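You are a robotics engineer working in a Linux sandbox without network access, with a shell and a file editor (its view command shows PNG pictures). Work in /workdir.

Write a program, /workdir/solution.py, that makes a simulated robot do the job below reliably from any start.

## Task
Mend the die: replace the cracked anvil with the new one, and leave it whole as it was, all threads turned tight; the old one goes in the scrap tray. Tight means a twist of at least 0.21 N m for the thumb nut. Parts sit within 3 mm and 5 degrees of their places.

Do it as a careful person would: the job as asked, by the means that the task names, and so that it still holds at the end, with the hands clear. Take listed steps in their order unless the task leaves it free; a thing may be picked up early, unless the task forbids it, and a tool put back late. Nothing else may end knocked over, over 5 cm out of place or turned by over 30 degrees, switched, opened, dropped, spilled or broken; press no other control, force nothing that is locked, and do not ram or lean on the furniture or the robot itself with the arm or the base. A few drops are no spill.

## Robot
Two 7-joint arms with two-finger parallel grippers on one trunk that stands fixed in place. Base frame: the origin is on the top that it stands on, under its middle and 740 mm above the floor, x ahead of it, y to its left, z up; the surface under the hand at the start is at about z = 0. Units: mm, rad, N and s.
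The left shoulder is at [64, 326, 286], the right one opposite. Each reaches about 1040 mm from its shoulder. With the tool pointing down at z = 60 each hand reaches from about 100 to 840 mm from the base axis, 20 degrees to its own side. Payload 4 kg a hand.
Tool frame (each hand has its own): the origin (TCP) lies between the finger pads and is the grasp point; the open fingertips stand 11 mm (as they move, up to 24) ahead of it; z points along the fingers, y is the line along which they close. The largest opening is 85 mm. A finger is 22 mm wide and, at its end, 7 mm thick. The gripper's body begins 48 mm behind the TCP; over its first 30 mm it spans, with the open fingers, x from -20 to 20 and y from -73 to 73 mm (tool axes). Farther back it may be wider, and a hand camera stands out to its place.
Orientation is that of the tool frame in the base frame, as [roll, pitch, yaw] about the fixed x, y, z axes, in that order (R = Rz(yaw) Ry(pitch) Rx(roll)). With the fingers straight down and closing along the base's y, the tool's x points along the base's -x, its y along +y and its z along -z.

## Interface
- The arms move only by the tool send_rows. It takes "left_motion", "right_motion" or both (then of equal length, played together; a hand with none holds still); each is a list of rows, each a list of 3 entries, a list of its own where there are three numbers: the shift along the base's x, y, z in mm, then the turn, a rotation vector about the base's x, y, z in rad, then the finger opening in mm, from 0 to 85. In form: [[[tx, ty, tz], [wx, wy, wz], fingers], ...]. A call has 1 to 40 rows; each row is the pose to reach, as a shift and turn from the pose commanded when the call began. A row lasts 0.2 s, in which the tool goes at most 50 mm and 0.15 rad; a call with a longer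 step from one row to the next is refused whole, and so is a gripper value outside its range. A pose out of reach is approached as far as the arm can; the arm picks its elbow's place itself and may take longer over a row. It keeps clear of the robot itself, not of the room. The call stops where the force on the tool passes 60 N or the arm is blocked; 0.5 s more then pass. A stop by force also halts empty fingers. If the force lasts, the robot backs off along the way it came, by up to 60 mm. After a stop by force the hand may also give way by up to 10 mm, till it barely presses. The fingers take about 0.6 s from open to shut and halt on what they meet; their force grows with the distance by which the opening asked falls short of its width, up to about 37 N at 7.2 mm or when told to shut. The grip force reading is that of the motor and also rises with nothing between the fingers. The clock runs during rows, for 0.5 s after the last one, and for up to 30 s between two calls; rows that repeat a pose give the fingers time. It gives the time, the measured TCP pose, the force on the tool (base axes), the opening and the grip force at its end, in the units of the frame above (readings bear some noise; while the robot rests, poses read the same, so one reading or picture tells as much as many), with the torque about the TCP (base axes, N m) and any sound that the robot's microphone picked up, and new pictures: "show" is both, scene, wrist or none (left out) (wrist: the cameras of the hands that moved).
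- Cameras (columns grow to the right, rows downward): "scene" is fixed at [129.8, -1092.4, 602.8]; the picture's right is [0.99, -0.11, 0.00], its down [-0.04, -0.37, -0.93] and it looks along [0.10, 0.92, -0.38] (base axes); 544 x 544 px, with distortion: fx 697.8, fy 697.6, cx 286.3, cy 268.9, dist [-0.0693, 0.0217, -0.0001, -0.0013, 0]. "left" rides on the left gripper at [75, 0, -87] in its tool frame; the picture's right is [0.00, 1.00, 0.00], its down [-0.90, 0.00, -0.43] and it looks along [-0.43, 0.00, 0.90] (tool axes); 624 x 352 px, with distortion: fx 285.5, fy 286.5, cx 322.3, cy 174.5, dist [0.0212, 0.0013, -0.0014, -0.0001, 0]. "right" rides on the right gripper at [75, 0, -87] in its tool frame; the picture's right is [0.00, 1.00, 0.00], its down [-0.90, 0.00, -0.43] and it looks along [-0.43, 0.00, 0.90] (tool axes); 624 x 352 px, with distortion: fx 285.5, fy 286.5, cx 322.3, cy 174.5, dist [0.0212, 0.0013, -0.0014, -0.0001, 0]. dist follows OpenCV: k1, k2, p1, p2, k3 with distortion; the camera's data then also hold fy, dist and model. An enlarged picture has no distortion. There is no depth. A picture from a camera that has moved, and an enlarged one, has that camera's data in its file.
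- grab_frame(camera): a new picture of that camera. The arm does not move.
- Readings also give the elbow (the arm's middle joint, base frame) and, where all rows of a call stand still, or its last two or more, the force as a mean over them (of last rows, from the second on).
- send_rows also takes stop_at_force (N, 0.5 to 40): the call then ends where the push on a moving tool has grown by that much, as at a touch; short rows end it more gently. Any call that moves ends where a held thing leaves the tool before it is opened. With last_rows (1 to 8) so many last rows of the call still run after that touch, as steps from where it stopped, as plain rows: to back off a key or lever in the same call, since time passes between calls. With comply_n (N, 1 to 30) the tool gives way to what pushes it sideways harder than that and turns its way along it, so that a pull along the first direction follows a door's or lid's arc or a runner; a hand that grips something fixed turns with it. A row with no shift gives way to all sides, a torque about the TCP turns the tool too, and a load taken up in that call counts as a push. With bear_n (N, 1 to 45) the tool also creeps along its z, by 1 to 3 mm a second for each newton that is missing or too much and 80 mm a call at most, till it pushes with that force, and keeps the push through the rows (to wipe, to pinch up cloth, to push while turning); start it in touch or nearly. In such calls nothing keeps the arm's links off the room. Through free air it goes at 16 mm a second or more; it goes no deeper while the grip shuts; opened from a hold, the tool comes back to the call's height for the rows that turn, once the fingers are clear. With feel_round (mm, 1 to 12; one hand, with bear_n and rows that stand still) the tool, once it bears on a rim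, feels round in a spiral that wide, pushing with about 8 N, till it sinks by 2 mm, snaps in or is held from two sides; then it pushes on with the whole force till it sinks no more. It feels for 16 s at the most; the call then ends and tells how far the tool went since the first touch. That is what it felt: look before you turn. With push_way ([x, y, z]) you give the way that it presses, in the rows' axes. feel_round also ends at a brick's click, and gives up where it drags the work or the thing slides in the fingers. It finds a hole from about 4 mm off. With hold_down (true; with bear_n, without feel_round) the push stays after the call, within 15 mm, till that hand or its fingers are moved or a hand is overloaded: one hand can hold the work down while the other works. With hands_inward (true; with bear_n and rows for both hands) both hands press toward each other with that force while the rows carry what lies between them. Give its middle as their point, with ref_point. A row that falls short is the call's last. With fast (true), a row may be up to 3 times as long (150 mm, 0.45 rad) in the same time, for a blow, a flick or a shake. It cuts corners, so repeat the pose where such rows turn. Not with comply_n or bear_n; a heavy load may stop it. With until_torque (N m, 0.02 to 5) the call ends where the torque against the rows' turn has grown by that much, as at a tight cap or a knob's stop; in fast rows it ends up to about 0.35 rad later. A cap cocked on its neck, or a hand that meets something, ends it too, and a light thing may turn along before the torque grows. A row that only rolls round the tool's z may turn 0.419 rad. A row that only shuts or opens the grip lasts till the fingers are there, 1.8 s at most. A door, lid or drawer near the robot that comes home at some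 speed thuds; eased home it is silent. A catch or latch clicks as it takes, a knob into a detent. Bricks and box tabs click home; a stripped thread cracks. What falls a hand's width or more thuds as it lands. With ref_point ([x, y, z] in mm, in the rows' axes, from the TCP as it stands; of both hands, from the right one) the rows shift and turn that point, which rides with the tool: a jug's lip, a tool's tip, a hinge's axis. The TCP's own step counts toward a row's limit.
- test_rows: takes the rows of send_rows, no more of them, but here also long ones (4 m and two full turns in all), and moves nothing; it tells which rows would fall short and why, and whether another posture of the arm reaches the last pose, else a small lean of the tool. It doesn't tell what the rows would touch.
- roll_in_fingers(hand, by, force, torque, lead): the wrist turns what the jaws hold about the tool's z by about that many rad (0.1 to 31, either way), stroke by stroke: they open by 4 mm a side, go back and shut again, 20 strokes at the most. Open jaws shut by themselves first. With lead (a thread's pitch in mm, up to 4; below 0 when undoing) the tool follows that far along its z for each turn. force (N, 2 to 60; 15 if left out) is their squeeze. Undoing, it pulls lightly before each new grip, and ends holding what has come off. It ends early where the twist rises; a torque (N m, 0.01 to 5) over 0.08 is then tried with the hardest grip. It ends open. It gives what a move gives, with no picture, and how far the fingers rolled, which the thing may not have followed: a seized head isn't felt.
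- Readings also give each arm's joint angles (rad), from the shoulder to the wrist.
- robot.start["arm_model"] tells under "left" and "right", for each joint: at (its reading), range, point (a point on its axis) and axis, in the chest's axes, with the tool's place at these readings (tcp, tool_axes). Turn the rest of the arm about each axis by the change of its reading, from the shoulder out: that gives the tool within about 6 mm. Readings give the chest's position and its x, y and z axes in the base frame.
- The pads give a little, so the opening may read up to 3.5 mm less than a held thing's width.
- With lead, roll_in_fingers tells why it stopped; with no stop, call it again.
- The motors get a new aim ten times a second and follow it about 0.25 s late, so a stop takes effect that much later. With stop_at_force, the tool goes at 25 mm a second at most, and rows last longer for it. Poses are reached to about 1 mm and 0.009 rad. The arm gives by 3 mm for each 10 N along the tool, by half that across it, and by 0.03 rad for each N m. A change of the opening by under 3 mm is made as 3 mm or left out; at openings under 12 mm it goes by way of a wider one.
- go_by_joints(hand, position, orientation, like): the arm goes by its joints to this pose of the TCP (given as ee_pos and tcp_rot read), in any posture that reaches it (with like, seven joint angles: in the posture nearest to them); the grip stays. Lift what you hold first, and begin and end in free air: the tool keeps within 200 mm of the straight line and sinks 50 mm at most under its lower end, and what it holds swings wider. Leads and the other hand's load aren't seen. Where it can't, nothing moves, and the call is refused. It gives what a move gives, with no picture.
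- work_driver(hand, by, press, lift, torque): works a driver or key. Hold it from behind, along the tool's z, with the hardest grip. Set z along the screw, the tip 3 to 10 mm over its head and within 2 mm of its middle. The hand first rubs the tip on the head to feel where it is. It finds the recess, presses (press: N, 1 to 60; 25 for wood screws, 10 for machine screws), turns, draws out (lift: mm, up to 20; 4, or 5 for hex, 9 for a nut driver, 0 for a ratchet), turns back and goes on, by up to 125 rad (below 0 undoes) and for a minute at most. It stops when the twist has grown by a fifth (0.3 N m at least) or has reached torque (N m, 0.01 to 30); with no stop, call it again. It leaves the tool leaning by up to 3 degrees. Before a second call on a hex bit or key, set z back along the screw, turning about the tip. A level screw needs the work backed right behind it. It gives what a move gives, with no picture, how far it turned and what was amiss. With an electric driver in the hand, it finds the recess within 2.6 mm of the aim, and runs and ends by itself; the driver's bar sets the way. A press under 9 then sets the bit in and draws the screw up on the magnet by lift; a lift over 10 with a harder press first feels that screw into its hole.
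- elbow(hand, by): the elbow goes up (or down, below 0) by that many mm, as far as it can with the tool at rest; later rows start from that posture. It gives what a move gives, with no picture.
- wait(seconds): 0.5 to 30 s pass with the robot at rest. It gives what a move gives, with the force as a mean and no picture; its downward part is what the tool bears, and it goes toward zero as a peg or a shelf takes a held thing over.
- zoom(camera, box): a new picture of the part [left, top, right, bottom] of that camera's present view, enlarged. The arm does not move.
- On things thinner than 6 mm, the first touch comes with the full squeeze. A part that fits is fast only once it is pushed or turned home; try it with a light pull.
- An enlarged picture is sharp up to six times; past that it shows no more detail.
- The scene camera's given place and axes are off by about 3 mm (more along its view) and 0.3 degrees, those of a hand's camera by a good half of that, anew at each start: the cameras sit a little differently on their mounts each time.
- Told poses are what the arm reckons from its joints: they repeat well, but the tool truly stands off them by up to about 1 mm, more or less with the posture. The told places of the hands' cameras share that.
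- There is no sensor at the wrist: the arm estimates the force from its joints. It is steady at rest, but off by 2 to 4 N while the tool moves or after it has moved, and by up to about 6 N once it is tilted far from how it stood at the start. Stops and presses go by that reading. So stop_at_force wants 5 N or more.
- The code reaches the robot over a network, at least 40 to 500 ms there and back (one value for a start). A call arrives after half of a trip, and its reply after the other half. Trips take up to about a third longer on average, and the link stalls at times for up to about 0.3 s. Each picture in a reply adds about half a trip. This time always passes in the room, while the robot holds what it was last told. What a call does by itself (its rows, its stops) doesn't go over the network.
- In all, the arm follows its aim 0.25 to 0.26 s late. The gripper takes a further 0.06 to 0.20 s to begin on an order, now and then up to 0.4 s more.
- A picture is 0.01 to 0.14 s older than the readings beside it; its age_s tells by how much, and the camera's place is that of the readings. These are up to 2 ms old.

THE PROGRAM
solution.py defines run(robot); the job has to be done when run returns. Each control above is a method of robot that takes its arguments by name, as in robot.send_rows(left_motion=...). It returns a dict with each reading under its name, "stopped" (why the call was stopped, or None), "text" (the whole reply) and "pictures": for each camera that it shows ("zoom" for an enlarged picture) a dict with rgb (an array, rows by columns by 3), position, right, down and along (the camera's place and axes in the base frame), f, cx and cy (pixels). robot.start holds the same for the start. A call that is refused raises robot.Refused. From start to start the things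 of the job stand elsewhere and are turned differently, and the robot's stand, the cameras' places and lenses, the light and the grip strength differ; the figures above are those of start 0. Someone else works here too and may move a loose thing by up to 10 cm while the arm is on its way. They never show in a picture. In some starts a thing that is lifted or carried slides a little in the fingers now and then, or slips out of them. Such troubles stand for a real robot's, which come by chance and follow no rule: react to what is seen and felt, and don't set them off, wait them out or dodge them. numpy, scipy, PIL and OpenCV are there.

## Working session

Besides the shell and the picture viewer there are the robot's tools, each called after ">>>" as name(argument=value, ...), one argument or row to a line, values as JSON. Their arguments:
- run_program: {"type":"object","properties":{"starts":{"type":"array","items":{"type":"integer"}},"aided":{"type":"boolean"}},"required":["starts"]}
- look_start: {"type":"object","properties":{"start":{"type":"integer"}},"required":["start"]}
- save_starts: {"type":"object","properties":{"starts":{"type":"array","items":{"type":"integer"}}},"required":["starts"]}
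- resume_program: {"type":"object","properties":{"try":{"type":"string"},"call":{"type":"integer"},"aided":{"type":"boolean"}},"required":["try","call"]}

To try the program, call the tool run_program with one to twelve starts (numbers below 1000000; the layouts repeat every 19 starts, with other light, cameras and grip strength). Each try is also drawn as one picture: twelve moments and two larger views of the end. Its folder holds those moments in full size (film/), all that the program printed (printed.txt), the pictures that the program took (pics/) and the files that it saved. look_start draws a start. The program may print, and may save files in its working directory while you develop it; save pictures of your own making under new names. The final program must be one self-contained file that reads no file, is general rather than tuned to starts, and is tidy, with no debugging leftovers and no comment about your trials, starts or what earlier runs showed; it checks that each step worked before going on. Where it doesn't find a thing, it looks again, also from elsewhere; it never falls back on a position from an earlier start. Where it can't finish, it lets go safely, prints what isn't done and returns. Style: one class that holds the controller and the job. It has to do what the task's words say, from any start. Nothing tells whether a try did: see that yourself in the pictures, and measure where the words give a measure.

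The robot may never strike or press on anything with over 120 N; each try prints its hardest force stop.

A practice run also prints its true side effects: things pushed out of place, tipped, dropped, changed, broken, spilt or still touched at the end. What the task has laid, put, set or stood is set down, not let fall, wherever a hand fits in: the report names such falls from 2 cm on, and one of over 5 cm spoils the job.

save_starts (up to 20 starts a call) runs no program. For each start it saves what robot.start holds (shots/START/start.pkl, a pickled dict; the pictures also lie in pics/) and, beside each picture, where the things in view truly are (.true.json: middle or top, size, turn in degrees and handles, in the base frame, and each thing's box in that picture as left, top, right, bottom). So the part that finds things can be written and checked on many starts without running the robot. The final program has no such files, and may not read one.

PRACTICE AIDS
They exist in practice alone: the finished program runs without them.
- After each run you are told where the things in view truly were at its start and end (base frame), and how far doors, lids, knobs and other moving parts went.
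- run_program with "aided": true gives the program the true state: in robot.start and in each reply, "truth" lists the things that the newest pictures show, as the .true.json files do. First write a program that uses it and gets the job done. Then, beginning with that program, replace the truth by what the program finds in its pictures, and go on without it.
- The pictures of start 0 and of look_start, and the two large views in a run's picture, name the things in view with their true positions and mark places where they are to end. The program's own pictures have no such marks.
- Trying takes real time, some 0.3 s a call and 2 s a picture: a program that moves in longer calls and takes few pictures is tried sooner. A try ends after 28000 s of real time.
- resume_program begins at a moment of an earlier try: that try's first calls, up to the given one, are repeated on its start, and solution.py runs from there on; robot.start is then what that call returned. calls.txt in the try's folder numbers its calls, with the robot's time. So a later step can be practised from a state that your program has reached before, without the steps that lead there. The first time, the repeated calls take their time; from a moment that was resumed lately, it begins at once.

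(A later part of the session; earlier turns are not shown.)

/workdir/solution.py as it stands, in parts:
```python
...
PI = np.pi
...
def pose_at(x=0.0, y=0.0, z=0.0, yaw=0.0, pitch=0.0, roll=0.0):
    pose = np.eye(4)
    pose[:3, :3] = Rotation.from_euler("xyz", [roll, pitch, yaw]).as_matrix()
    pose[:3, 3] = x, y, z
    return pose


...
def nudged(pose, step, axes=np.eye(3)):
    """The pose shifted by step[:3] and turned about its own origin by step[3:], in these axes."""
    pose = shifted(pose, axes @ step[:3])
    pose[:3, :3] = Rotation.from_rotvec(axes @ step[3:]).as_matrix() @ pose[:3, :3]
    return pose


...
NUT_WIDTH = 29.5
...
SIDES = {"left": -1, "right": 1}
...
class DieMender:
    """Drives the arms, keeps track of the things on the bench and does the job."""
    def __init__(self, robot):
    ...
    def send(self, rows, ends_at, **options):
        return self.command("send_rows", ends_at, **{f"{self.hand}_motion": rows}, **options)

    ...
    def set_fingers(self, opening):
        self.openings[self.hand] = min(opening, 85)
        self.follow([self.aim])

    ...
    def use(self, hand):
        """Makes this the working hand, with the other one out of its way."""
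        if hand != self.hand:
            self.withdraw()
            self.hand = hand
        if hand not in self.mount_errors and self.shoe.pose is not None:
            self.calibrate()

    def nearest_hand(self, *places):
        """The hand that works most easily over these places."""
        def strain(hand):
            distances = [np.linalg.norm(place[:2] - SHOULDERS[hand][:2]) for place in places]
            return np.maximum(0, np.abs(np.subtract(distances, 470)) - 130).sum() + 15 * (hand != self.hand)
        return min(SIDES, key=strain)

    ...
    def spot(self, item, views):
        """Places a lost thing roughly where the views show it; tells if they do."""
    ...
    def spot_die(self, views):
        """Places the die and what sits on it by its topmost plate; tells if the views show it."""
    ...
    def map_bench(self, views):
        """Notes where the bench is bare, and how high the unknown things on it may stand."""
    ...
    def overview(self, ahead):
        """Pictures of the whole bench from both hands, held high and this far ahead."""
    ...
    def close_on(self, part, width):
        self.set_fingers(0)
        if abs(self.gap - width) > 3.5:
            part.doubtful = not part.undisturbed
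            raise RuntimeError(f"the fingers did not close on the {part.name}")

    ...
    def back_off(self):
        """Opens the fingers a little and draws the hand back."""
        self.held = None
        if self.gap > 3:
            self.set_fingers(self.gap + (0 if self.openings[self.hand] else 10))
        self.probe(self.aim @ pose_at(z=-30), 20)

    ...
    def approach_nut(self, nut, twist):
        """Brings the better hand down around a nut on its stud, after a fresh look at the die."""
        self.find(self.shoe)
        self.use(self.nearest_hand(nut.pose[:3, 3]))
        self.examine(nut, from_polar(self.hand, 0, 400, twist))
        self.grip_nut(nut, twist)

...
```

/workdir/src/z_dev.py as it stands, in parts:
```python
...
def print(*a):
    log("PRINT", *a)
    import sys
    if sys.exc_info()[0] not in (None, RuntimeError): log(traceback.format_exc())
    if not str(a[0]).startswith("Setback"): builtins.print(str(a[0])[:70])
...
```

>>> run_program(
  starts=[212,213,214,215,216,217,218,219,220,221,222,223],
  aided=false,
)

```text
start 212: the program ran to its end; ended at 1398 s after 631 calls; force stops 0; side effects: none; picture: runs/038_start212/film.png
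truly, at the start (base frame, mm): die shoe middle [243.0, 51.0, 50.0], turned -80.0 degrees; anvil middle [51.0, 104.0, 14.0], turned -178.0 degrees; stripper plate middle [243.0, 51.0, 37.0], turned -80.0 degrees; die spring middle [231.0, 112.0, 56.0], turned -80.0 degrees; punch plate middle [243.0, 51.0, 71.0], turned -80.0 degrees; thumb nut middle [231.0, 112.0, 94.0], turned -80.0 degrees; thumb nut middle [254.0, -10.0, 94.0], turned -80.0 degrees; die leaflet middle [526.0, 149.0, 133.0], turned -93.0 degrees; scrap tray middle [114.0, -160.0, 14.0], turned -57.0 degrees; stripper rest middle [145.0, 320.0, 6.0], turned -90.0 degrees; card block middle [320.0, 500.0, 7.0], turned -178.0 degrees
truly, at the end (base frame, mm): die shoe middle [243.0, 51.0, 50.0], turned -80.0 degrees; stripper plate middle [242.0, 51.0, 37.0], turned -80.0 degrees; die spring middle [232.0, 111.0, 56.0], turned -78.0 degrees; die spring middle [254.0, -9.0, 56.0], turned -55.0 degrees; punch plate middle [243.0, 51.0, 71.0], turned -79.0 degrees; thumb nut middle [231.0, 112.0, 94.0], turned 107.0 degrees; thumb nut middle [254.0, -10.0, 94.0], turned -91.0 degrees; cracked anvil middle [116.0, -154.0, 18.0], turned -102.0 degrees; scrap tray inside top [114.0, -160.0, 4.0], turned -57.0 degrees; card block middle [320.0, 500.0, 7.0], turned -178.0 degrees
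Setback: the new anvil slipped out of the fingers.
Setback: the thumb nut 2 slipped out of the fingers.
The die is mended.

start 213: the program ran to its end; ended at 1029 s after 505 calls; force stops 0; side effects: none; picture: runs/038_start213/film.png
truly, at the start (base frame, mm): die shoe middle [238.0, 201.0, 50.0], turned -74.0 degrees; anvil middle [133.0, 12.0, 14.0], turned 116.0 degrees; stripper plate middle [238.0, 201.0, 37.0], turned -74.0 degrees; die spring middle [222.0, 261.0, 56.0], turned -74.0 degrees; die spring middle [255.0, 141.0, 56.0], turned -74.0 degrees; punch plate middle [238.0, 201.0, 71.0], turned -74.0 degrees; thumb nut middle [222.0, 261.0, 94.0], turned -74.0 degrees; thumb nut middle [255.0, 141.0, 94.0], turned -74.0 degrees; cracked anvil middle [238.0, 201.0, 29.0], turned -74.0 degrees; die leaflet middle [516.0, 95.0, 133.0], turned -76.0 degrees; card block middle [370.0, 550.0, 7.0], turned -178.0 degrees; alcohol dispenser middle [530.0, 770.0, 46.0], turned 176.0 degrees; scrap tray middle [160.0, -118.0, 14.0], turned -57.0 degrees
truly, at the end (base frame, mm): die shoe middle [238.0, 201.0, 50.0], turned -75.0 degrees; anvil middle [238.0, 201.0, 30.0], turned 105.0 degrees; stripper plate middle [239.0, 202.0, 37.0], turned -74.0 degrees; die spring middle [222.0, 262.0, 56.0], turned -73.0 degrees; die spring middle [255.0, 142.0, 56.0], turned -71.0 degrees; punch plate middle [239.0, 202.0, 71.0], turned -74.0 degrees; thumb nut middle [222.0, 261.0, 94.0], turned 147.0 degrees; thumb nut middle [255.0, 141.0, 94.0], turned -15.0 degrees; cracked anvil middle [161.0, -116.0, 18.0], turned -125.0 degrees; scrap tray inside top [160.0, -118.0, 4.0], turned -57.0 degrees; card block middle [370.0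, 550.0, 7.0], turned -178.0 degrees
The die is mended.

start 214: the program ran to its end; ended at 1064 s after 532 calls; force stops 0; side effects: none; picture: runs/038_start214/film.png
truly, at the start (base frame, mm): die shoe middle [152.0, 132.0, 50.0], turned -72.0 degrees; anvil middle [293.0, -3.0, 14.0], turned -131.0 degrees; stripper plate middle [152.0, 132.0, 37.0], turned -72.0 degrees; die spring middle [133.0, 190.0, 56.0], turned -72.0 degrees; die spring middle [172.0, 73.0, 56.0], turned -72.0 degrees; punch plate middle [152.0, 132.0, 71.0], turned -72.0 degrees; thumb nut middle [133.0, 190.0, 94.0], turned -72.0 degrees; thumb nut middle [172.0, 73.0, 94.0], turned -72.0 degrees; cracked anvil middle [152.0, 132.0, 29.0], turned -72.0 degrees; scrap tray inside top [123.0, -144.0, 4.0], turned -115.0 degrees; die leaflet middle [502.0, 76.0, 133.0], turned -70.0 degrees; card block middle [370.0, 550.0, 7.0], turned -178.0 degrees; stripper rest middle [195.0, 370.0, 6.0], turned -90.0 degrees; alcohol dispenser middle [530.0, 770.0, 46.0], turned 176.0 degrees; scrap tray middle [123.0, -144.0, 14.0], turned -115.0 degrees
truly, at the end (base frame, mm): die shoe middle [152.0, 132.0, 50.0], turned -72.0 degrees; anvil middle [152.0, 132.0, 30.0], turned -72.0 degrees; stripper plate middle [152.0, 132.0, 37.0], turned -72.0 degrees; die spring middle [133.0, 191.0, 56.0], turned -78.0 degrees; die spring middle [172.0, 73.0, 56.0], turned -47.0 degrees; punch plate middle [152.0, 132.0, 71.0], turned -71.0 degrees; thumb nut middle [133.0, 190.0, 94.0], turned 107.0 degrees; thumb nut middle [172.0, 73.0, 94.0], turned 6.0 degrees; cracked anvil middle [125.0, -141.0, 18.0], turned -114.0 degrees; scrap tray inside top [123.0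, -144.0, 4.0], turned -115.0 degrees; card block middle [370.0, 550.0, 7.0], turned -178.0 degrees
Setback: the spring 1 is not where it was.
The die is mended.

start 215: the program ran to its end; ended at 1059 s after 499 calls; force stops 0; side effects: none; picture: runs/038_start215/film.png
truly, at the start (base frame, mm): die shoe middle [583.0, 89.0, 50.0], turned 139.0 degrees; anvil middle [439.0, -56.0, 14.0], turned 63.0 degrees; stripper plate middle [583.0, 89.0, 37.0], turned 139.0 degrees; die spring middle [630.0, 48.0, 56.0], turned 139.0 degrees; die spring middle [537.0, 129.0, 56.0], turned 139.0 degrees; punch plate middle [583.0, 89.0, 71.0], turned 139.0 degrees; thumb nut middle [630.0, 48.0, 94.0], turned 139.0 degrees; thumb nut middle [537.0, 129.0, 94.0], turned 139.0 degrees; cracked anvil middle [583.0, 89.0, 29.0], turned 139.0 degrees; scrap tray inside top [263.0, 153.0, 4.0], turned -148.0 degrees; die leaflet middle [550.0, -286.0, 133.0], turned -169.0 degrees; scrap tray middle [263.0, 153.0, 14.0], turned -148.0 degrees
truly, at the end (base frame, mm): die shoe middle [583.0, 88.0, 50.0], turned 139.0 degrees; anvil middle [584.0, 88.0, 30.0], turned 139.0 degrees; stripper plate middle [584.0, 88.0, 37.0], turned 139.0 degrees; die spring middle [631.0, 47.0, 56.0], turned 161.0 degrees; die spring middle [536.0, 130.0, 56.0], turned 160.0 degrees; punch plate middle [584.0, 88.0, 71.0], turned 139.0 degrees; thumb nut middle [630.0, 48.0, 94.0], turned -169.0 degrees; thumb nut middle [537.0, 129.0, 94.0], turned -6.0 degrees; cracked anvil middle [263.0, 153.0, 18.0], turned 145.0 degrees; scrap tray inside top [263.0, 153.0, 4.0], turned -148.0 degrees
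The die is mended.

start 216: the program ran to its end; ended at 1177 s after 568 calls; force stops 0; side effects: none; picture: runs/038_start216/film.png
truly, at the start (base frame, mm): die shoe middle [475.0, -58.0, 50.0], turned 87.0 degrees; anvil middle [449.0, 92.0, 14.0], turned 178.0 degrees; stripper plate middle [475.0, -58.0, 37.0], turned 87.0 degrees; die spring middle [471.0, -119.0, 56.0], turned 87.0 degrees; die spring middle [478.0, 4.0, 56.0], turned 87.0 degrees; punch plate middle [475.0, -58.0, 71.0], turned 87.0 degrees; thumb nut middle [471.0, -119.0, 94.0], turned 87.0 degrees; thumb nut middle [478.0, 4.0, 94.0], turned 87.0 degrees; cracked anvil middle [475.0, -58.0, 29.0], turned 87.0 degrees; scrap tray inside top [556.0, 335.0, 4.0], turned 80.0 degrees; die leaflet middle [234.0, 40.0, 133.0], turned 80.0 degrees; scrap tray middle [556.0, 335.0, 14.0], turned 80.0 degrees; stripper rest middle [505.0, -220.0, 6.0], turned 90.0 degrees; card block middle [330.0, -400.0, 7.0], turned 2.0 degrees
truly, at the end (base frame, mm): die shoe middle [475.0, -58.0, 50.0], turned 87.0 degrees; anvil middle [475.0, -58.0, 29.0], turned 87.0 degrees; stripper plate middle [475.0, -58.0, 37.0], turned 87.0 degrees; die spring middle [471.0, -120.0, 56.0], turned 111.0 degrees; die spring middle [478.0, 5.0, 56.0], turned 65.0 degrees; punch plate middle [474.0, -58.0, 71.0], turned 87.0 degrees; thumb nut middle [471.0, -120.0, 94.0], turned -133.0 degrees; thumb nut middle [478.0, 4.0, 94.0], turned 148.0 degrees; cracked anvil middle [556.0, 335.0, 18.0], turned -10.0 degrees; scrap tray inside top [556.0, 335.0, 4.0], turned 80.0 degrees
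Setback: the stripper plate slipped out of the fingers.
The die is mended.

start 217: the program ran to its end; ended at 1106 s after 501 calls; force stops 0; side effects: none; picture: runs/038_start217/film.png
truly, at the start (base frame, mm): die shoe middle [601.0, 117.0, 50.0], turned 101.0 degrees; anvil middle [401.0, -83.0, 14.0], turned -114.0 degrees; stripper plate middle [601.0, 117.0, 37.0], turned 101.0 degrees; die spring middle [614.0, 56.0, 56.0], turned 101.0 degrees; die spring middle [589.0, 177.0, 56.0], turned 101.0 degrees; punch plate middle [601.0, 117.0, 71.0], turned 101.0 degrees; thumb nut middle [614.0, 56.0, 94.0], turned 101.0 degrees; thumb nut middle [589.0, 177.0, 94.0], turned 101.0 degrees; cracked anvil middle [601.0, 117.0, 29.0], turned 101.0 degrees; scrap tray inside top [439.0, 166.0, 4.0], turned -27.0 degrees; stripper rest middle [505.0, -220.0, 6.0], turned 90.0 degrees; scrap tray middle [439.0, 166.0, 14.0], turned -27.0 degrees; die leaflet middle [190.0, 51.0, 133.0], turned 97.0 degrees
truly, at the end (base frame, mm): die shoe middle [601.0, 116.0, 50.0], turned 101.0 degrees; anvil middle [602.0, 116.0, 30.0], turned -79.0 degrees; stripper plate middle [602.0, 116.0, 37.0], turned 101.0 degrees; die spring middle [614.0, 55.0, 56.0], turned 122.0 degrees; die spring middle [590.0, 178.0, 56.0], turned 78.0 degrees; punch plate middle [602.0, 117.0, 71.0], turned 101.0 degrees; thumb nut middle [614.0, 56.0, 94.0], turned -176.0 degrees; thumb nut middle [589.0, 177.0, 94.0], turned -35.0 degrees; cracked anvil middle [439.0, 166.0, 18.0], turned 153.0 degrees; scrap tray inside top [439.0, 166.0, 4.0], turned -27.0 degrees
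The die is mended.

start 218: the program ran to its end; ended at 1031 s after 501 calls; force stops 0; side effects: none; picture: runs/038_start218/film.png
truly, at the start (base frame, mm): die shoe middle [311.0, 91.0, 50.0], turned -69.0 degrees; anvil middle [162.0, -1.0, 14.0], turned -56.0 degrees; stripper plate middle [311.0, 91.0, 37.0], turned -69.0 degrees; die spring middle [289.0, 149.0, 56.0], turned -69.0 degrees; die spring middle [333.0, 33.0, 56.0], turned -69.0 degrees; punch plate middle [311.0, 91.0, 71.0], turned -69.0 degrees; thumb nut middle [289.0, 149.0, 94.0], turned -69.0 degrees; thumb nut middle [333.0, 33.0, 94.0], turned -69.0 degrees; cracked anvil middle [311.0, 91.0, 29.0], turned -69.0 degrees; scrap tray inside top [235.0, -175.0, 4.0], turned 41.0 degrees; die leaflet middle [581.0, 42.0, 133.0], turned -108.0 degrees; scrap tray middle [235.0, -175.0, 14.0], turned 41.0 degrees; stripper rest middle [195.0, 270.0, 6.0], turned -90.0 degrees
truly, at the end (base frame, mm): die shoe middle [311.0, 91.0, 50.0], turned -69.0 degrees; anvil middle [311.0, 92.0, 29.0], turned -69.0 degrees; stripper plate middle [311.0, 91.0, 37.0], turned -69.0 degrees; die spring middle [288.0, 150.0, 56.0], turned -67.0 degrees; die spring middle [334.0, 33.0, 56.0], turned -67.0 degrees; punch plate middle [311.0, 92.0, 71.0], turned -69.0 degrees; thumb nut middle [289.0, 149.0, 94.0], turned 101.0 degrees; thumb nut middle [333.0, 33.0, 94.0], turned 8.0 degrees; cracked anvil middle [236.0, -174.0, 18.0], turned -139.0 degrees; scrap tray inside top [235.0, -175.0, 4.0], turned 41.0 degrees; card block middle [370.0, 450.0, 7.0], turned -178.0 degrees; alcohol dispenser middle [530.0, 670.0, 46.0], turned 176.0 degrees
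The die is mended.

start 219: the program ran to its end; ended at 1086 s after 525 calls; force stops 0; side effects: none; picture: runs/038_start219/film.png
truly, at the start (base frame, mm): die shoe middle [228.0, 95.0, 50.0], turned -81.0 degrees; anvil middle [91.0, 11.0, 14.0], turned 18.0 degrees; stripper plate middle [228.0, 95.0, 37.0], turned -81.0 degrees; die spring middle [218.0, 156.0, 56.0], turned -81.0 degrees; die spring middle [238.0, 34.0, 56.0], turned -81.0 degrees; punch plate middle [228.0, 95.0, 71.0], turned -81.0 degrees; thumb nut middle [218.0, 156.0, 94.0], turned -81.0 degrees; thumb nut middle [238.0, 34.0, 94.0], turned -81.0 degrees; cracked anvil middle [228.0, 95.0, 29.0], turned -81.0 degrees; scrap tray inside top [106.0, -159.0, 4.0], turned 67.0 degrees; die leaflet middle [499.0, 122.0, 133.0], turned -99.0 degrees; card block middle [320.0, 500.0, 7.0], turned -178.0 degrees; stripper rest middle [145.0, 320.0, 6.0], turned -90.0 degrees
truly, at the end (base frame, mm): die shoe middle [228.0, 95.0, 50.0], turned -81.0 degrees; anvil middle [229.0, 95.0, 30.0], turned -81.0 degrees; stripper plate middle [229.0, 95.0, 37.0], turned -81.0 degrees; die spring middle [219.0, 157.0, 56.0], turned -77.0 degrees; die spring middle [239.0, 34.0, 56.0], turned -79.0 degrees; punch plate middle [229.0, 95.0, 71.0], turned -81.0 degrees; thumb nut middle [219.0, 156.0, 94.0], turned 139.0 degrees; thumb nut middle [238.0, 34.0, 94.0], turned -16.0 degrees; cracked anvil middle [107.0, -154.0, 18.0], turned -114.0 degrees; scrap tray inside top [106.0, -159.0, 4.0], turned 67.0 degrees; card block middle [320.0, 500.0, 7.0], turned -178.0 degrees
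The die is mended.

start 220: the program ran to its end; ended at 1056 s after 542 calls; force stops 0; side effects: none; picture: runs/038_start220/film.png
truly, at the start (base frame, mm): die shoe middle [510.0, 95.0, 50.0], turned -101.0 degrees; anvil middle [392.0, 80.0, 14.0], turned -43.0 degrees; stripper plate middle [510.0, 95.0, 37.0], turned -101.0 degrees; die spring middle [521.0, 156.0, 56.0], turned -101.0 degrees; die spring middle [498.0, 34.0, 56.0], turned -101.0 degrees; punch plate middle [510.0, 95.0, 71.0], turned -101.0 degrees; thumb nut middle [521.0, 156.0, 94.0], turned -101.0 degrees; thumb nut middle [498.0, 34.0, 94.0], turned -101.0 degrees; cracked anvil middle [510.0, 95.0, 29.0], turned -101.0 degrees; scrap tray inside top [179.0, 121.0, 4.0], turned 140.0 degrees; die leaflet middle [570.0, -222.0, 133.0], turned -170.0 degrees; stripper rest middle [670.0, 105.0, 6.0], turned -180.0 degrees; scrap tray middle [179.0, 121.0, 14.0], turned 140.0 degrees
truly, at the end (base frame, mm): die shoe middle [510.0, 95.0, 50.0], turned -101.0 degrees; anvil middle [510.0, 95.0, 30.0], turned -101.0 degrees; stripper plate middle [510.0, 95.0, 37.0], turned -101.0 degrees; die spring middle [522.0, 156.0, 56.0], turned -79.0 degrees; die spring middle [498.0, 33.0, 56.0], turned -83.0 degrees; punch plate middle [509.0, 95.0, 71.0], turned -101.0 degrees; thumb nut middle [521.0, 156.0, 94.0], turned -23.0 degrees; thumb nut middle [498.0, 34.0, 94.0], turned 113.0 degrees; cracked anvil middle [181.0, 117.0, 18.0], turned -62.0 degrees; scrap tray inside top [179.0, 121.0, 4.0], turned 140.0 degrees
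Setback: the new anvil slipped out of the fingers.
The die is mended.

start 221: the program ran to its end; ended at 932 s after 512 calls; force stops 0; side effects: none; picture: runs/038_start221/film.png
truly, at the start (base frame, mm): die shoe middle [418.0, -200.0, 50.0], turned 49.0 degrees; anvil middle [650.0, -34.0, 14.0], turned 15.0 degrees; stripper plate middle [418.0, -200.0, 37.0], turned 49.0 degrees; die spring middle [377.0, -247.0, 56.0], turned 49.0 degrees; die spring middle [459.0, -154.0, 56.0], turned 49.0 degrees; punch plate middle [418.0, -200.0, 71.0], turned 49.0 degrees; thumb nut middle [377.0, -247.0, 94.0], turned 49.0 degrees; thumb nut middle [459.0, -154.0, 94.0], turned 49.0 degrees; cracked anvil middle [418.0, -200.0, 29.0], turned 49.0 degrees; scrap tray inside top [385.0, 28.0, 4.0], turned 57.0 degrees; stripper rest middle [455.0, -370.0, 6.0], turned 90.0 degrees; scrap tray middle [385.0, 28.0, 14.0], turned 57.0 degrees; card block middle [280.0, -550.0, 7.0], turned 2.0 degrees; die leaflet middle [177.0, -52.0, 133.0], turned 86.0 degrees
truly, at the end (base frame, mm): die shoe middle [418.0, -201.0, 50.0], turned 49.0 degrees; anvil middle [418.0, -201.0, 29.0], turned 49.0 degrees; stripper plate middle [418.0, -201.0, 37.0], turned 49.0 degrees; die spring middle [377.0, -248.0, 56.0], turned 73.0 degrees; die spring middle [459.0, -154.0, 56.0], turned 27.0 degrees; punch plate middle [418.0, -201.0, 71.0], turned 49.0 degrees; thumb nut middle [377.0, -247.0, 94.0], turned 180.0 degrees; thumb nut middle [459.0, -154.0, 94.0], turned 61.0 degrees; cracked anvil middle [384.0, 29.0, 18.0], turned 56.0 degrees; scrap tray inside top [385.0, 28.0, 4.0], turned 57.0 degrees
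The die is mended.

start 222: the program ran to its end; ended at 1244 s after 561 calls; force stops 0; side effects: none; picture: runs/038_start222/film.png
truly, at the start (base frame, mm): die shoe middle [608.0, -235.0, 50.0], turned 76.0 degrees; anvil middle [789.0, -113.0, 14.0], turned 178.0 degrees; stripper plate middle [608.0, -235.0, 37.0], turned 76.0 degrees; die spring middle [593.0, -295.0, 56.0], turned 76.0 degrees; die spring middle [623.0, -174.0, 56.0], turned 76.0 degrees; punch plate middle [608.0, -235.0, 71.0], turned 76.0 degrees; thumb nut middle [593.0, -295.0, 94.0], turned 76.0 degrees; thumb nut middle [623.0, -174.0, 94.0], turned 76.0 degrees; cracked anvil middle [608.0, -235.0, 29.0], turned 76.0 degrees; scrap tray inside top [946.0, -59.0, 4.0], turned 34.0 degrees; stripper rest middle [430.0, -105.0, 6.0], turned 0.0 degrees; die leaflet middle [650.0, 235.0, 133.0], turned -11.0 degrees; card block middle [250.0, 70.0, 7.0], turned -88.0 degrees
truly, at the end (base frame, mm): die shoe middle [608.0, -234.0, 50.0], turned 76.0 degrees; anvil middle [608.0, -234.0, 29.0], turned -104.0 degrees; stripper plate middle [608.0, -235.0, 37.0], turned 76.0 degrees; die spring middle [593.0, -295.0, 56.0], turned 77.0 degrees; die spring middle [622.0, -174.0, 56.0], turned 55.0 degrees; punch plate middle [608.0, -234.0, 71.0], turned 76.0 degrees; thumb nut middle [593.0, -295.0, 94.0], turned -84.0 degrees; thumb nut middle [623.0, -174.0, 94.0], turned 134.0 degrees; cracked anvil middle [955.0, -57.0, 18.0], turned 12.0 degrees; scrap tray inside top [946.0, -59.0, 4.0], turned 34.0 degrees
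Setback: the stripper plate is not where it was.
The die is mended.

start 223: the program ran to its end; ended at 966 s after 507 calls; force stops 0; side effects: none; picture: runs/038_start223/film.png
truly, at the start (base frame, mm): die shoe middle [295.0, -59.0, 50.0], turned 93.0 degrees; anvil middle [463.0, -196.0, 14.0], turned 131.0 degrees; stripper plate middle [295.0, -59.0, 37.0], turned 93.0 degrees; die spring middle [298.0, -121.0, 56.0], turned 93.0 degrees; die spring middle [292.0, 3.0, 56.0], turned 93.0 degrees; punch plate middle [295.0, -59.0, 71.0], turned 93.0 degrees; thumb nut middle [298.0, -121.0, 94.0], turned 93.0 degrees; thumb nut middle [292.0, 3.0, 94.0], turned 93.0 degrees; cracked anvil middle [295.0, -59.0, 29.0], turned 93.0 degrees; scrap tray inside top [538.0, 31.0, 4.0], turned 29.0 degrees; die leaflet middle [223.0, 183.0, 133.0], turned 46.0 degrees; scrap tray middle [538.0, 31.0, 14.0], turned 29.0 degrees; stripper rest middle [166.0, -265.0, 6.0], turned 45.0 degrees
truly, at the end (base frame, mm): die shoe middle [295.0, -59.0, 50.0], turned 93.0 degrees; anvil middle [295.0, -59.0, 30.0], turned 93.0 degrees; stripper plate middle [295.0, -59.0, 37.0], turned 93.0 degrees; die spring middle [298.0, -122.0, 56.0], turned 88.0 degrees; die spring middle [293.0, 4.0, 56.0], turned 87.0 degrees; punch plate middle [295.0, -59.0, 71.0], turned 92.0 degrees; thumb nut middle [298.0, -121.0, 94.0], turned 164.0 degrees; thumb nut middle [292.0, 3.0, 94.0], turned -110.0 degrees; cracked anvil middle [540.0, 30.0, 18.0], turned 141.0 degrees; scrap tray inside top [538.0, 31.0, 4.0], turned 29.0 degrees
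The die is mended.
```

```bash
cd /workdir; ls runs/038_start212/pics | grep png | wc -l; python - <<'E'
import glob, cv2, numpy as np
fs = sorted(glob.glob('/workdir/runs/038_start212/pics/*.png'))
print(len(fs), fs[:3], fs[-3:])
sel = fs[42:90]
tiles=[]
for f in sel:
    im=cv2.resize(cv2.imread(f),(250,141),interpolation=cv2.INTER_AREA)
    cv2.putText(im,f.split('/')[-1][:8],(3,14),0,0.5,(255,255,255),1)
    tiles.append(im)
while len(tiles)%6: tiles.append(tiles[0]*0)
cv2.imwrite('/tmp/a.png',np.vstack([np.hstack(tiles[i:i+6]) for i in range(0,len(tiles),6)]))
E
```

```text
115
115 ['/workdir/runs/038_start212/pics/000_left.png', '/workdir/runs/038_start212/pics/000_right.png', '/workdir/runs/038_start212/pics/000_scene.png'] ['/workdir/runs/038_start212/pics/683_zoom.png', '/workdir/runs/038_start212/pics/686_zoom.png', '/workdir/runs/038_start212/pics/687_zoom.png']
```

View /tmp/a.png

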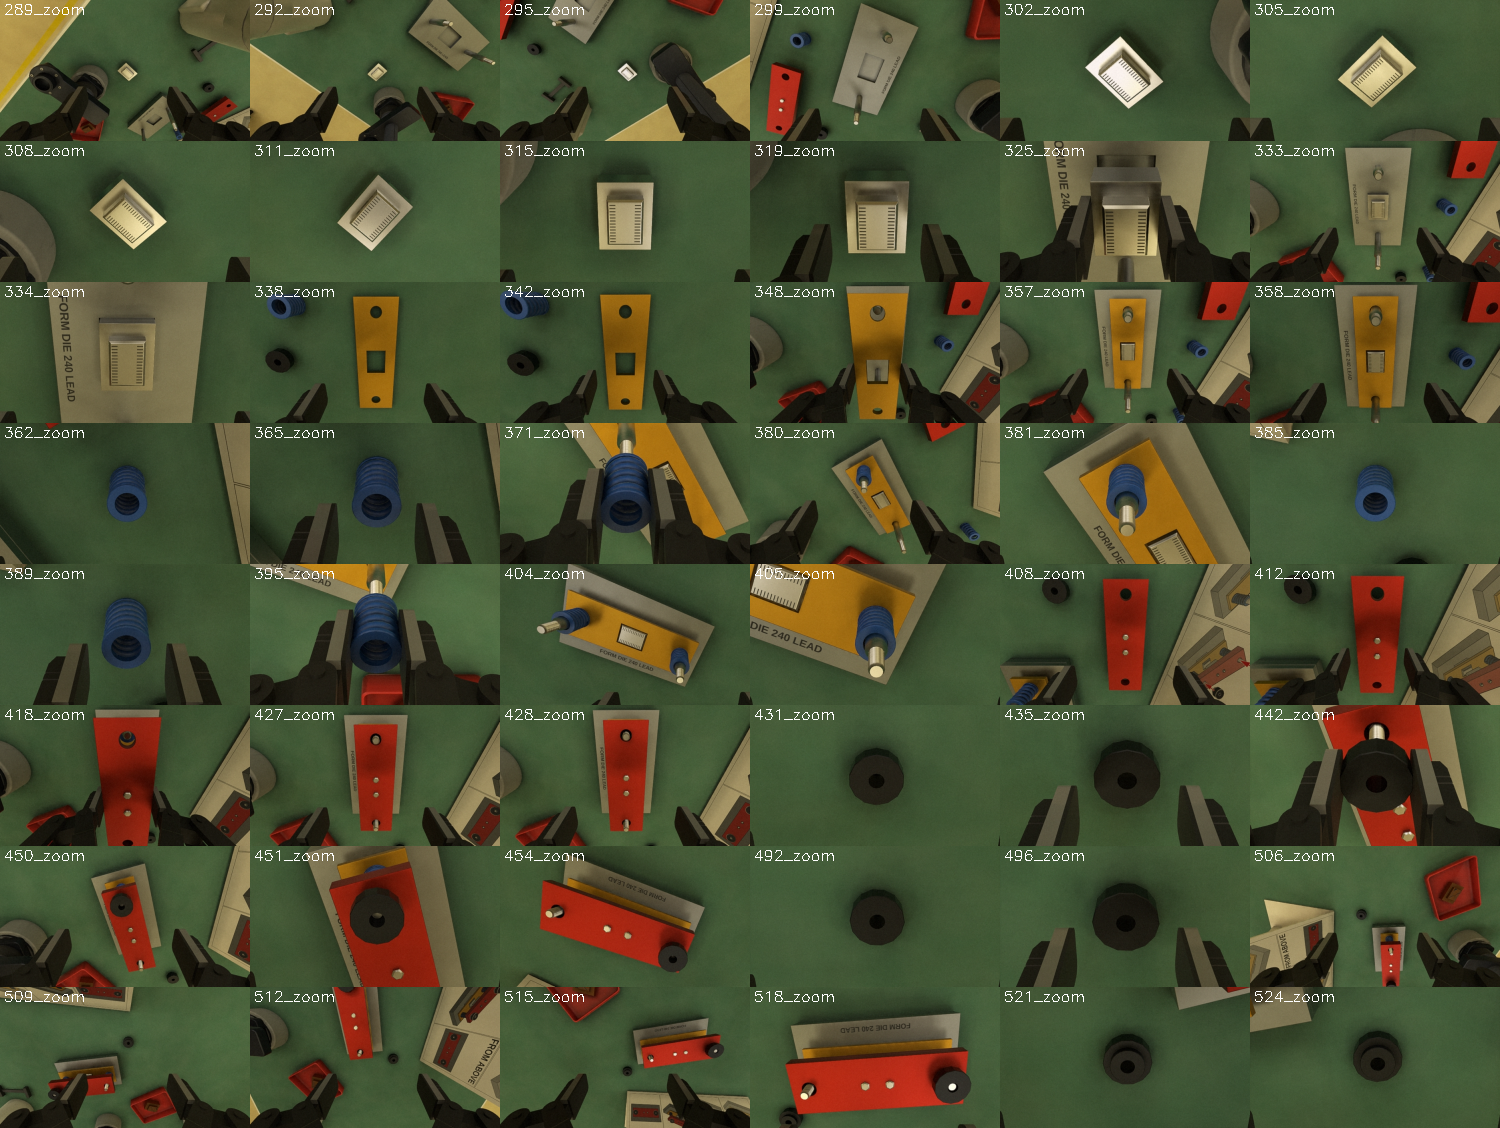

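```bash
cd /workdir && cat src/z_dev.py; for s in 038_start212 038_start222 037_start206 038_start214; do tail -1 runs/$s/calls.txt; done
```

```text
# ======================= DEV ONLY
import traceback, pickle, time, builtins, os, json, random, glob
CFG = json.load(open("/workdir/dev/cfg.json"))
LOG = open("log.txt", "w")
def log(*a):
    LOG.write(" ".join(np.array2string(np.round(x, 1) + 0.0, separator=",", max_line_width=300, suppress_small=True).replace(" ", "").replace(".,", ",").replace(".]", "]") if isinstance(x, np.ndarray) else (f"{x:.2f}" if isinstance(x, float) else str(x)) for x in a) + "\n"); LOG.flush()
def brief(p):
    return None if p is None else np.r_[p[:3, 3], np.degrees([yaw_of(p), min(tilt_of(p), 999) if p[2, 2] > -0.5 or abs(p[2, 3]) < 0 else tilt_of(p)])]
def mid(item, p=None):
    p = item.pose if p is None else p
    return None if p is None else np.r_[apply(p, item.shape.middle), np.degrees([yaw_of(p), tilt_of(p)])]
class Spy:
    def __init__(s, robot):
        s.r = robot; s.start = robot.start; s.Refused = robot.Refused; s.n = 0; s.truth = None; s.t = 0
    def __getattr__(s, name):
        def call(**k):
            s.n += 1
            try: r = getattr(s.r, name)(**k)
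            except s.Refused as e:
                log("REFUSED", name, e); raise
            if r.get("truth"): s.truth = r["truth"]
            s.t = r.get("time_s", s.t)
            if name == "test_rows" and "fall short" in r["text"]: log("#", s.n, "test_rows:", r["text"][:160].replace("\n", " "))
            return r
        return call
FIELDS = "lenses hand aims openings mount_errors grip width free clutter foreign".split()
class Dev(DieMender):
    pics = 0; drop_at = None; stepno = 0; skip = 0; drops = 0; quiet = False
    def command(self, control, ends_at=None, **k):
        key = self.hand + "_motion"
        if control == "send_rows" and self.held and self.drop_at is not None and "bear_n" not in k:
            n = max(0, int((self.drop_at - self.robot.t) / 0.2))
            if self.drop_r:
                side = [np.hypot(*(self.held.pose[:2, 3] + r[0][:2] - self.shoe.pose[:2, 3])) > self.drop_r for r in [[[0, 0, 0]]] + k[key]]
                n = max(0, side.index(not side[0]) - 2) if (not side[0]) in side else 999
            if n < len(k[key]):
                rows = [list(r) for r in k[key][:n + 3]]
                for r in rows[n:]: r[2] = self.width + 6
                self.drop_at = None; self.drops += 1; log("CHAOS drop", self.held.name, mid(self.held))
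                self.robot.send_rows(**{key: rows + rows[-1:]})
                self.command("send_rows", None, **{key: [[[0, 0, 0], [0, 0, 0], 0]]})
                return "chaos"
        try:
            return super().command(control, ends_at, **k)
        finally:
            r, h = self.reading, self.hand
            extra = [l[:120] for l in r["text"].split("\n") if not l.startswith(("left_", "right_", "chest", "time_s")) and "joints allow" not in l]
            extra = ["TOUCH" if "force on the tool changed" in l else l for l in extra]
            log("#", self.robot.n, f"t{r['time_s']:.0f}", h[0], control[:4].replace("send", ""), len(k.get(key, [])), k.get("stop_at_force", ""), np.r_[self.tool()[:3, 3], np.degrees([yaw_of(self.tool()), lean_of(self.tool())])], "F", np.array(r[h + "_ft_force"]), "g", round(self.gap, 1), f"sag{plain_posture(h, self.tool())[1] - r[h + '_elbow'][2]:.0f}", "q", np.array(r[h + "_joint angles"])[[2, 4, 5, 6]], *(["T", float(r[h + "_ft_torque"][2])] if self.stepno > 17 else []), *extra)
    def lift(self):
        self.lifts[self.stepno] = self.lifts.get(self.stepno, 0) + 1
        if CFG.get("chaos") and self.reading[self.hand + "_finger_gap"] > 3 and self.lifts[self.stepno] <= CFG.get("repeat", 1):
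            self.drop_at = None
            self.drop_r = self.rng.random() < CFG.get("near", 0) and self.rng.uniform(*CFG.get("radius", (68, 130) if abs(self.held.seat[0, 3]) else (10, 110)))
            if self.rng.random() < CFG["chaos"] and any(w in self.held.name for w in CFG.get("only", [""])):
                self.drop_at = self.robot.t + self.rng.uniform(*CFG.get("when", (1.5, 6)))
        super().lift()
    lifts = {}; drop_r = 0
    def shove(self, part):
        o = self.shoves(part); log("SHOVE", part.name, len(o), *[x for p in o[:1] for x in (p.hand, float(p.cost), p.start[:3, 3], p.step, round(np.degrees(lean_of(p.start))))]); super().shove(part)
    def leads_on(self, pose, onward):
        self.mute = True
        try: return super().leads_on(pose, onward)
        finally: self.mute = False
    mute = False
    def follow(self, w, *a, **k):
        s = super().follow(w, *a, **k); d = between(self.aim, self.tool())
        if len(w) > 2 and not s and (np.linalg.norm(d[:3]) > 2.2 or np.linalg.norm(d[3:]) > 0.015): log("DRIFT", d[:3], np.degrees(d[3:]))
        return s
    def check_die(self):
        super().check_die()
        for nut in self.nuts[::-1] if CFG.get("breakaway") else ():
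            self.approach_nut(nut, 0); self.close_on(nut, NUT_WIDTH); log("BREAKAWAY")
            for k in range(14): self.send([[[0, 0, 0], [0, 0, 0.025], 0]], nudged(self.aim, np.r_[0, 0, 0, 0, 0, 0.025]))
            self.back_off(); break
    def back_off(self):
        self.drop_at = None; super().back_off()
    def look(self, item=None):
        v = super().look(item); Dev.pics += 1; v.id = Dev.pics
        pickle.dump(dict(rgb=v.rgb, camera=v.camera, f=v.f, centre=v.centre, tool=self.tool(), gap=self.gap, zoomed=item is not None, held=self.held and self.held.name, truth=self.robot.truth, poses={t.name: t.pose for t in self.things}, on_die=[t.name for t in self.things if t.on_die]), open(f"v{v.id:03d}.pkl", "wb"))
        return v
    def true_of(self, item):
        key = {"die": "die shoe", "new anvil": "anvil", "leaflet": "die leaflet"}.get(item.name, item.name.rstrip(" 12").replace("spring", "die spring"))
        c = [t for t in self.robot.truth or [] if t["name"] == key and "tilt" in t]
        at = (item.last_pose if item.pose is None else item.pose)[:3, 3]
        c.sort(key=lambda t: np.hypot(*(np.array(t["centre"][:2]) - at[:2])))
        return "".join(f"true[{','.join(str(int(x)) for x in (*t['centre'], t['yaw'], t['tilt']))}]" for t in c[:1])
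    def draw(self, v, items, motion, text):
        im = v.rgb.copy(); im[v.fingers] //= 2
        for it in items:
            if it.pose is None: continue
            cs, _ = cv2.findContours(silhouette(v, it.shape.solids, motion @ it.pose).astype(np.uint8), cv2.RETR_EXTERNAL, cv2.CHAIN_APPROX_SIMPLE)
            cv2.drawContours(im, cs, -1, (0, 255, 255), 1)
            if it.shape.rim_points is not None:
                for u, w in project(v, apply(motion @ it.pose, it.shape.rim_points)):
                    if 0 <= u < im.shape[1] - 1 and 0 <= w < im.shape[0] - 1: cv2.circle(im, (int(round(u * 8)), int(round(w * 8))), 8, (255, 0, 255), -1, shift=3)
        cv2.putText(im, f"{v.id} {items[0].name} {text}", (4, 14), 0, 0.5, (255, 255, 255))
        cv2.imwrite(f"m{v.id:03d}.jpg", im[..., ::-1])
    def match(self, views, items, spread, *a, **k):
        share, motion, mount = super().match(views, items, spread, *a, **k)
        if self.quiet: self.notes.append(f"{share:.2f}/{np.degrees(tilt_of(items[0].pose)):.0f}")
        else:
            log("MEAS", [v.id for v in views], items[0].name, float(share), mid(items[0], motion @ items[0].pose), self.true_of(items[0]), *(("mount", mount[:3], np.degrees(mount[3:]) * 10) if mount.any() else ()))
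            self.draw(views[-1], items, motion, f"{share:.2f}")
        return share, motion, mount
    def measure_grip(self):
        g = self.grip; ok = super().measure_grip(); log("GRIP", self.held.name, ok, self.grip[:3, 3] - g[:3, 3], float(np.degrees(pitch_of(self.grip) - pitch_of(g)))); return ok
    def candidates(self, item, views, *a, **k):
        t0 = time.process_time(); f = super().candidates(item, views, *a, **k); self.views = views
        log("CAND", [v.id for v in views], item.name, *[x for s, p in f[:1] for x in (float(s), mid(item, p))], [f"{s:.2f}/{np.degrees(tilt_of(p)):.0f}" for s, p in f[1:5]], self.true_of(item), f"{time.process_time()-t0:.0f}s")
        return f
    def spot(self, item, views):
        ok = super().spot(item, views)
        for v in views: self.draw(v, [item], np.eye(4), "spot")
        return ok
    def inspect(self, part):
        if not part.doubtful: return
        self.use(self.nearest_hand(part.pose[:3, 3])); self.quiet = True; self.notes = []; self.views = []
        try: super().inspect(part)
        finally:
            self.quiet = False; log("INSP", part.name, mid(part), self.true_of(part), "on_die" * part.on_die, len(self.notes), *sorted(self.notes)[::-1][:4])
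            for v in self.views: self.draw(v, [part], np.eye(4), "inspect")
    def grasps(self, part, onward, hands):
        t0 = time.process_time(); g = super().grasps(part, onward, hands)
        if not self.mute: log("GRASP", part.name, len(g), *[x for o in g[:1] for x in (o.hand, float(o.cost), o.hold.width, "direct" * bool(o.direct), "lean", round(np.degrees(lean_of(part.pose @ o.hold.tool))), "swing", round(np.degrees(lean_of(o.hold.tool))))], f"{time.process_time()-t0:.0f}s")
        return g
    def persist(self, step, *parts):
        self.stepno += 1
        if self.stepno < self.skip: return True
        log("STEP", self.stepno, step.__name__, *[p.name for p in parts], "#", self.robot.n, f"t{self.robot.t:.0f}")
        st = {k: getattr(self, k) for k in FIELDS}; st["things"] = [{k: v for k, v in vars(t).items() if k != "shape"} for t in self.things]
        st["clutter"] = self.clutter.astype(np.uint16); st["n"] = self.robot.n; st["lenses"] = {h: self.lenses[h] for h in SIDES}
        import gzip; pickle.dump(st, gzip.open(f"st{self.stepno:02d}.pkl", "wb"))
        if self.stepno > CFG.get("last", 99): return False
        return super().persist(step, *parts)
def print(*a):
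    log("PRINT", *a)
    import sys
    if sys.exc_info()[0] not in (None, RuntimeError): log(traceback.format_exc())
    if not str(a[0]).startswith("Setback"): builtins.print(str(a[0])[:70])
def run(robot):
    spy = Spy(robot); st = None
    if CFG.get("resume"):
        import gzip; r, k = CFG["resume"]; st = pickle.load(gzip.open(f"/workdir/runs/{r}/st{k:02d}.pkl"))
        spy.start = dict(robot.start, pictures=st["lenses"]); spy.n = st["n"]; spy.t = robot.start["time_s"]
    Dev.lifts = {}; d = Dev(spy); d.rng = random.Random(str(robot.start["left_ee_pos"]) + str(robot.start["pictures"].get("scene", {}).get("f") if robot.start.get("pictures") else 0) + str(CFG.get("seed", 0)))
    if st:
        for key in FIELDS: setattr(d, key, st[key])
        d.clutter = d.clutter.astype(np.float32); d.skip = k
        for t, v in zip(d.things, st["things"]): vars(t).update(v)
    try: d.mend()
    except Exception: log(traceback.format_exc()); builtins.print(traceback.format_exc()[-300:])
    log("END", spy.t, spy.n, f"cpu {time.process_time():.0f}")
631 1397.3 s send_rows
561 1244.1 s send_rows
587 1128.3 s send_rows
532 1063.5 s send_rows
```

```bash
cd /workdir && cat > dev/breakaway_tail.py <<'E'


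def run(robot):
    d = DieMender.__new__(DieMender)
    start = dict(robot.start, pictures={h: robot.grab_frame(camera=h)["pictures"][h] for h in SIDES})
    class R:
        Refused = robot.Refused
        def __getattr__(s, n): return start if n == "start" else getattr(robot, n)
    d.__init__(R())
    views = d.overview(450)
    d.spot(d.tray, views); d.spot_die(views)
    if d.spot(d.leaflet, views) and (np.linalg.inv(d.leaflet.pose) @ d.shoe.pose)[1, 3] > 0:
        d.leaflet.pose = d.leaflet.pose @ pose_at(yaw=PI)
    d.map_bench(views)
    first = d.nearest_hand(*(nut.pose[:3, 3] for nut in d.nuts))
    d.hand, = set(SIDES) - {first}
    d.use(first)
    for nut in d.nuts:
        d.approach_nut(nut, 0)
        zero = robot.wait(seconds=1)[d.hand + "_ft_torque"][2]
        d.close_on(nut, NUT_WIDTH)
        out = []
        for k in range(14):
            d.send([[[0, 0, 0], [0, 0, 0.02], 0]], nudged(d.aim, np.r_[0, 0, 0, 0, 0, 0.02]))
            out.append(d.reading[d.hand + "_ft_torque"][2])
        d.set_fingers(45)
        free = []
        for k in range(3):
            d.send([[[0, 0, 0], [0, 0, 0.02], 45]], nudged(d.aim, np.r_[0, 0, 0, 0, 0, 0.02]))
            free.append(d.reading[d.hand + "_ft_torque"][2])
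        print(nut.name, "zero", zero, "undoing", out, "free", free)
        d.back_off()
E
cat dev/final_037.py dev/breakaway_tail.py > solution.py
```

```text
(no output)
```

>>> resume_program(
  try="038_start212",
  call=631,
  aided=false,
)

```text
start 212: the program ran to its end; ended at 1533 s after 85 calls; force stops 0; side effects: none; picture: runs/039_start212/film.png
truly, at the start (base frame, mm): die shoe middle [243.0, 51.0, 50.0], turned -80.0 degrees; anvil middle [51.0, 104.0, 14.0], turned -178.0 degrees; stripper plate middle [243.0, 51.0, 37.0], turned -80.0 degrees; die spring middle [231.0, 112.0, 56.0], turned -80.0 degrees; punch plate middle [243.0, 51.0, 71.0], turned -80.0 degrees; thumb nut middle [231.0, 112.0, 94.0], turned -80.0 degrees; thumb nut middle [254.0, -10.0, 94.0], turned -80.0 degrees; die leaflet middle [526.0, 149.0, 133.0], turned -93.0 degrees; scrap tray middle [114.0, -160.0, 14.0], turned -57.0 degrees; stripper rest middle [145.0, 320.0, 6.0], turned -90.0 degrees; card block middle [320.0, 500.0, 7.0], turned -178.0 degrees
truly, at the end (base frame, mm): die shoe middle [243.0, 51.0, 50.0], turned -80.0 degrees; stripper plate middle [242.0, 51.0, 37.0], turned -80.0 degrees; die spring middle [232.0, 111.0, 56.0], turned -77.0 degrees; punch plate middle [243.0, 51.0, 71.0], turned -79.0 degrees; thumb nut middle [231.0, 112.0, 94.0], turned 119.0 degrees; thumb nut middle [254.0, -10.0, 94.0], turned -89.0 degrees; scrap tray middle [114.0, -160.0, 14.0], turned -57.0 degrees; die leaflet middle [526.0, 149.0, 133.0], turned -93.0 degrees; stripper rest middle [145.0, 320.0, 6.0], turned -90.0 degrees; card block middle [320.0, 500.0, 7.0], turned -178.0 degrees
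thumb nut 1 zero -0.02 undoing [-0.12, -0.25, -0.46, -0.6, -0.54, -0.56, -0.52, -0.53, -0.58, -0.41, -0.45, -0.43, -0.34, -0.45] free [-0.04, -0.12, -0.06]
thumb nut 2 zero -0.13 undoing [-0.6, -0.65, -0.61, -0.56, -0.52, -0.58, -0.55, -0.51, -0.41, -0.52, -0.49, -0.43, -0.4, -0.45] free [-0.16, -0.2, -0.23]
```

>>> resume_program(
  try="038_start222",
  call=561,
  aided=false,
)

```text
start 222: the program ran to its end; ended at 1385 s after 84 calls; force stops 0; side effects: none; picture: runs/040_start222/film.png
truly, at the start (base frame, mm): die shoe middle [608.0, -235.0, 50.0], turned 76.0 degrees; anvil middle [789.0, -113.0, 14.0], turned 178.0 degrees; stripper plate middle [608.0, -235.0, 37.0], turned 76.0 degrees; die spring middle [593.0, -295.0, 56.0], turned 76.0 degrees; die spring middle [623.0, -174.0, 56.0], turned 76.0 degrees; punch plate middle [608.0, -235.0, 71.0], turned 76.0 degrees; thumb nut middle [593.0, -295.0, 94.0], turned 76.0 degrees; thumb nut middle [623.0, -174.0, 94.0], turned 76.0 degrees; cracked anvil middle [608.0, -235.0, 29.0], turned 76.0 degrees; scrap tray inside top [946.0, -59.0, 4.0], turned 34.0 degrees; stripper rest middle [430.0, -105.0, 6.0], turned 0.0 degrees; die leaflet middle [650.0, 235.0, 133.0], turned -11.0 degrees; card block middle [250.0, 70.0, 7.0], turned -88.0 degrees
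truly, at the end (base frame, mm): die shoe middle [608.0, -234.0, 50.0], turned 76.0 degrees; anvil middle [608.0, -234.0, 29.0], turned -104.0 degrees; stripper plate middle [608.0, -235.0, 37.0], turned 76.0 degrees; die spring middle [593.0, -295.0, 56.0], turned 77.0 degrees; die spring middle [622.0, -174.0, 56.0], turned 55.0 degrees; punch plate middle [608.0, -234.0, 71.0], turned 77.0 degrees; thumb nut middle [593.0, -295.0, 94.0], turned -82.0 degrees; thumb nut middle [623.0, -174.0, 94.0], turned 136.0 degrees; cracked anvil middle [955.0, -57.0, 18.0], turned 12.0 degrees; stripper rest middle [430.0, -105.0, 6.0], turned 0.0 degrees; scrap tray middle [946.0, -59.0, 14.0], turned 34.0 degrees; die leaflet middle [650.0, 235.0, 133.0], turned -11.0 degrees
thumb nut 1 zero 0.1 undoing [-0.1, -0.23, -0.2, 0.03, 0.02, 0.0, -0.14, -0.07, -0.15, -0.09, -0.1, -0.01, -0.04, -0.02] free [0.28, 0.19, 0.18]
thumb nut 2 zero 0.12 undoing [0.3, 0.29, 0.18, 0.26, 0.17, 0.48, 0.18, -0.02, -0.12, -0.09, -0.23, -0.39, -0.46, -0.37] free [0.02, -0.09, -0.03]
```

>>> resume_program(
  try="038_start220",
  call=542,
  aided=false,
)

```text
start 220: the program ran to its end; ended at 1181 s after 85 calls; force stops 0; side effects: none; picture: runs/041_start220/film.png
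truly, at the start (base frame, mm): die shoe middle [510.0, 95.0, 50.0], turned -101.0 degrees; anvil middle [392.0, 80.0, 14.0], turned -43.0 degrees; stripper plate middle [510.0, 95.0, 37.0], turned -101.0 degrees; die spring middle [521.0, 156.0, 56.0], turned -101.0 degrees; die spring middle [498.0, 34.0, 56.0], turned -101.0 degrees; punch plate middle [510.0, 95.0, 71.0], turned -101.0 degrees; thumb nut middle [521.0, 156.0, 94.0], turned -101.0 degrees; thumb nut middle [498.0, 34.0, 94.0], turned -101.0 degrees; cracked anvil middle [510.0, 95.0, 29.0], turned -101.0 degrees; scrap tray inside top [179.0, 121.0, 4.0], turned 140.0 degrees; die leaflet middle [570.0, -222.0, 133.0], turned -170.0 degrees; stripper rest middle [670.0, 105.0, 6.0], turned -180.0 degrees; scrap tray middle [179.0, 121.0, 14.0], turned 140.0 degrees
truly, at the end (base frame, mm): die shoe middle [510.0, 95.0, 50.0], turned -101.0 degrees; anvil middle [510.0, 95.0, 30.0], turned -101.0 degrees; stripper plate middle [510.0, 95.0, 37.0], turned -101.0 degrees; die spring middle [522.0, 156.0, 56.0], turned -79.0 degrees; die spring middle [499.0, 33.0, 56.0], turned -82.0 degrees; punch plate middle [510.0, 95.0, 71.0], turned -100.0 degrees; thumb nut middle [521.0, 156.0, 94.0], turned -20.0 degrees; thumb nut middle [498.0, 34.0, 94.0], turned 124.0 degrees; cracked anvil middle [181.0, 117.0, 18.0], turned -62.0 degrees; scrap tray inside top [179.0, 121.0, 4.0], turned 140.0 degrees; stripper rest middle [670.0, 105.0, 6.0], turned -180.0 degrees; scrap tray middle [179.0, 121.0, 14.0], turned 140.0 degrees; die leaflet middle [570.0, -222.0, 133.0], turned -170.0 degrees; card block middle [850.0, -70.0, 7.0], turned 92.0 degrees
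thumb nut 1 zero 0.16 undoing [0.13, 0.0, -0.15, -0.12, -0.1, -0.14, -0.27, -0.06, -0.33, -0.27, -0.17, -0.2, -0.24, -0.19] free [0.15, 0.15, 0.16]
thumb nut 2 zero 0.3 undoing [-0.12, -0.45, -0.35, -0.43, -0.29, -0.26, -0.26, -0.26, -0.2, -0.21, -0.18, -0.21, -0.18, -0.22] free [0.14, 0.07, 0.16]
```

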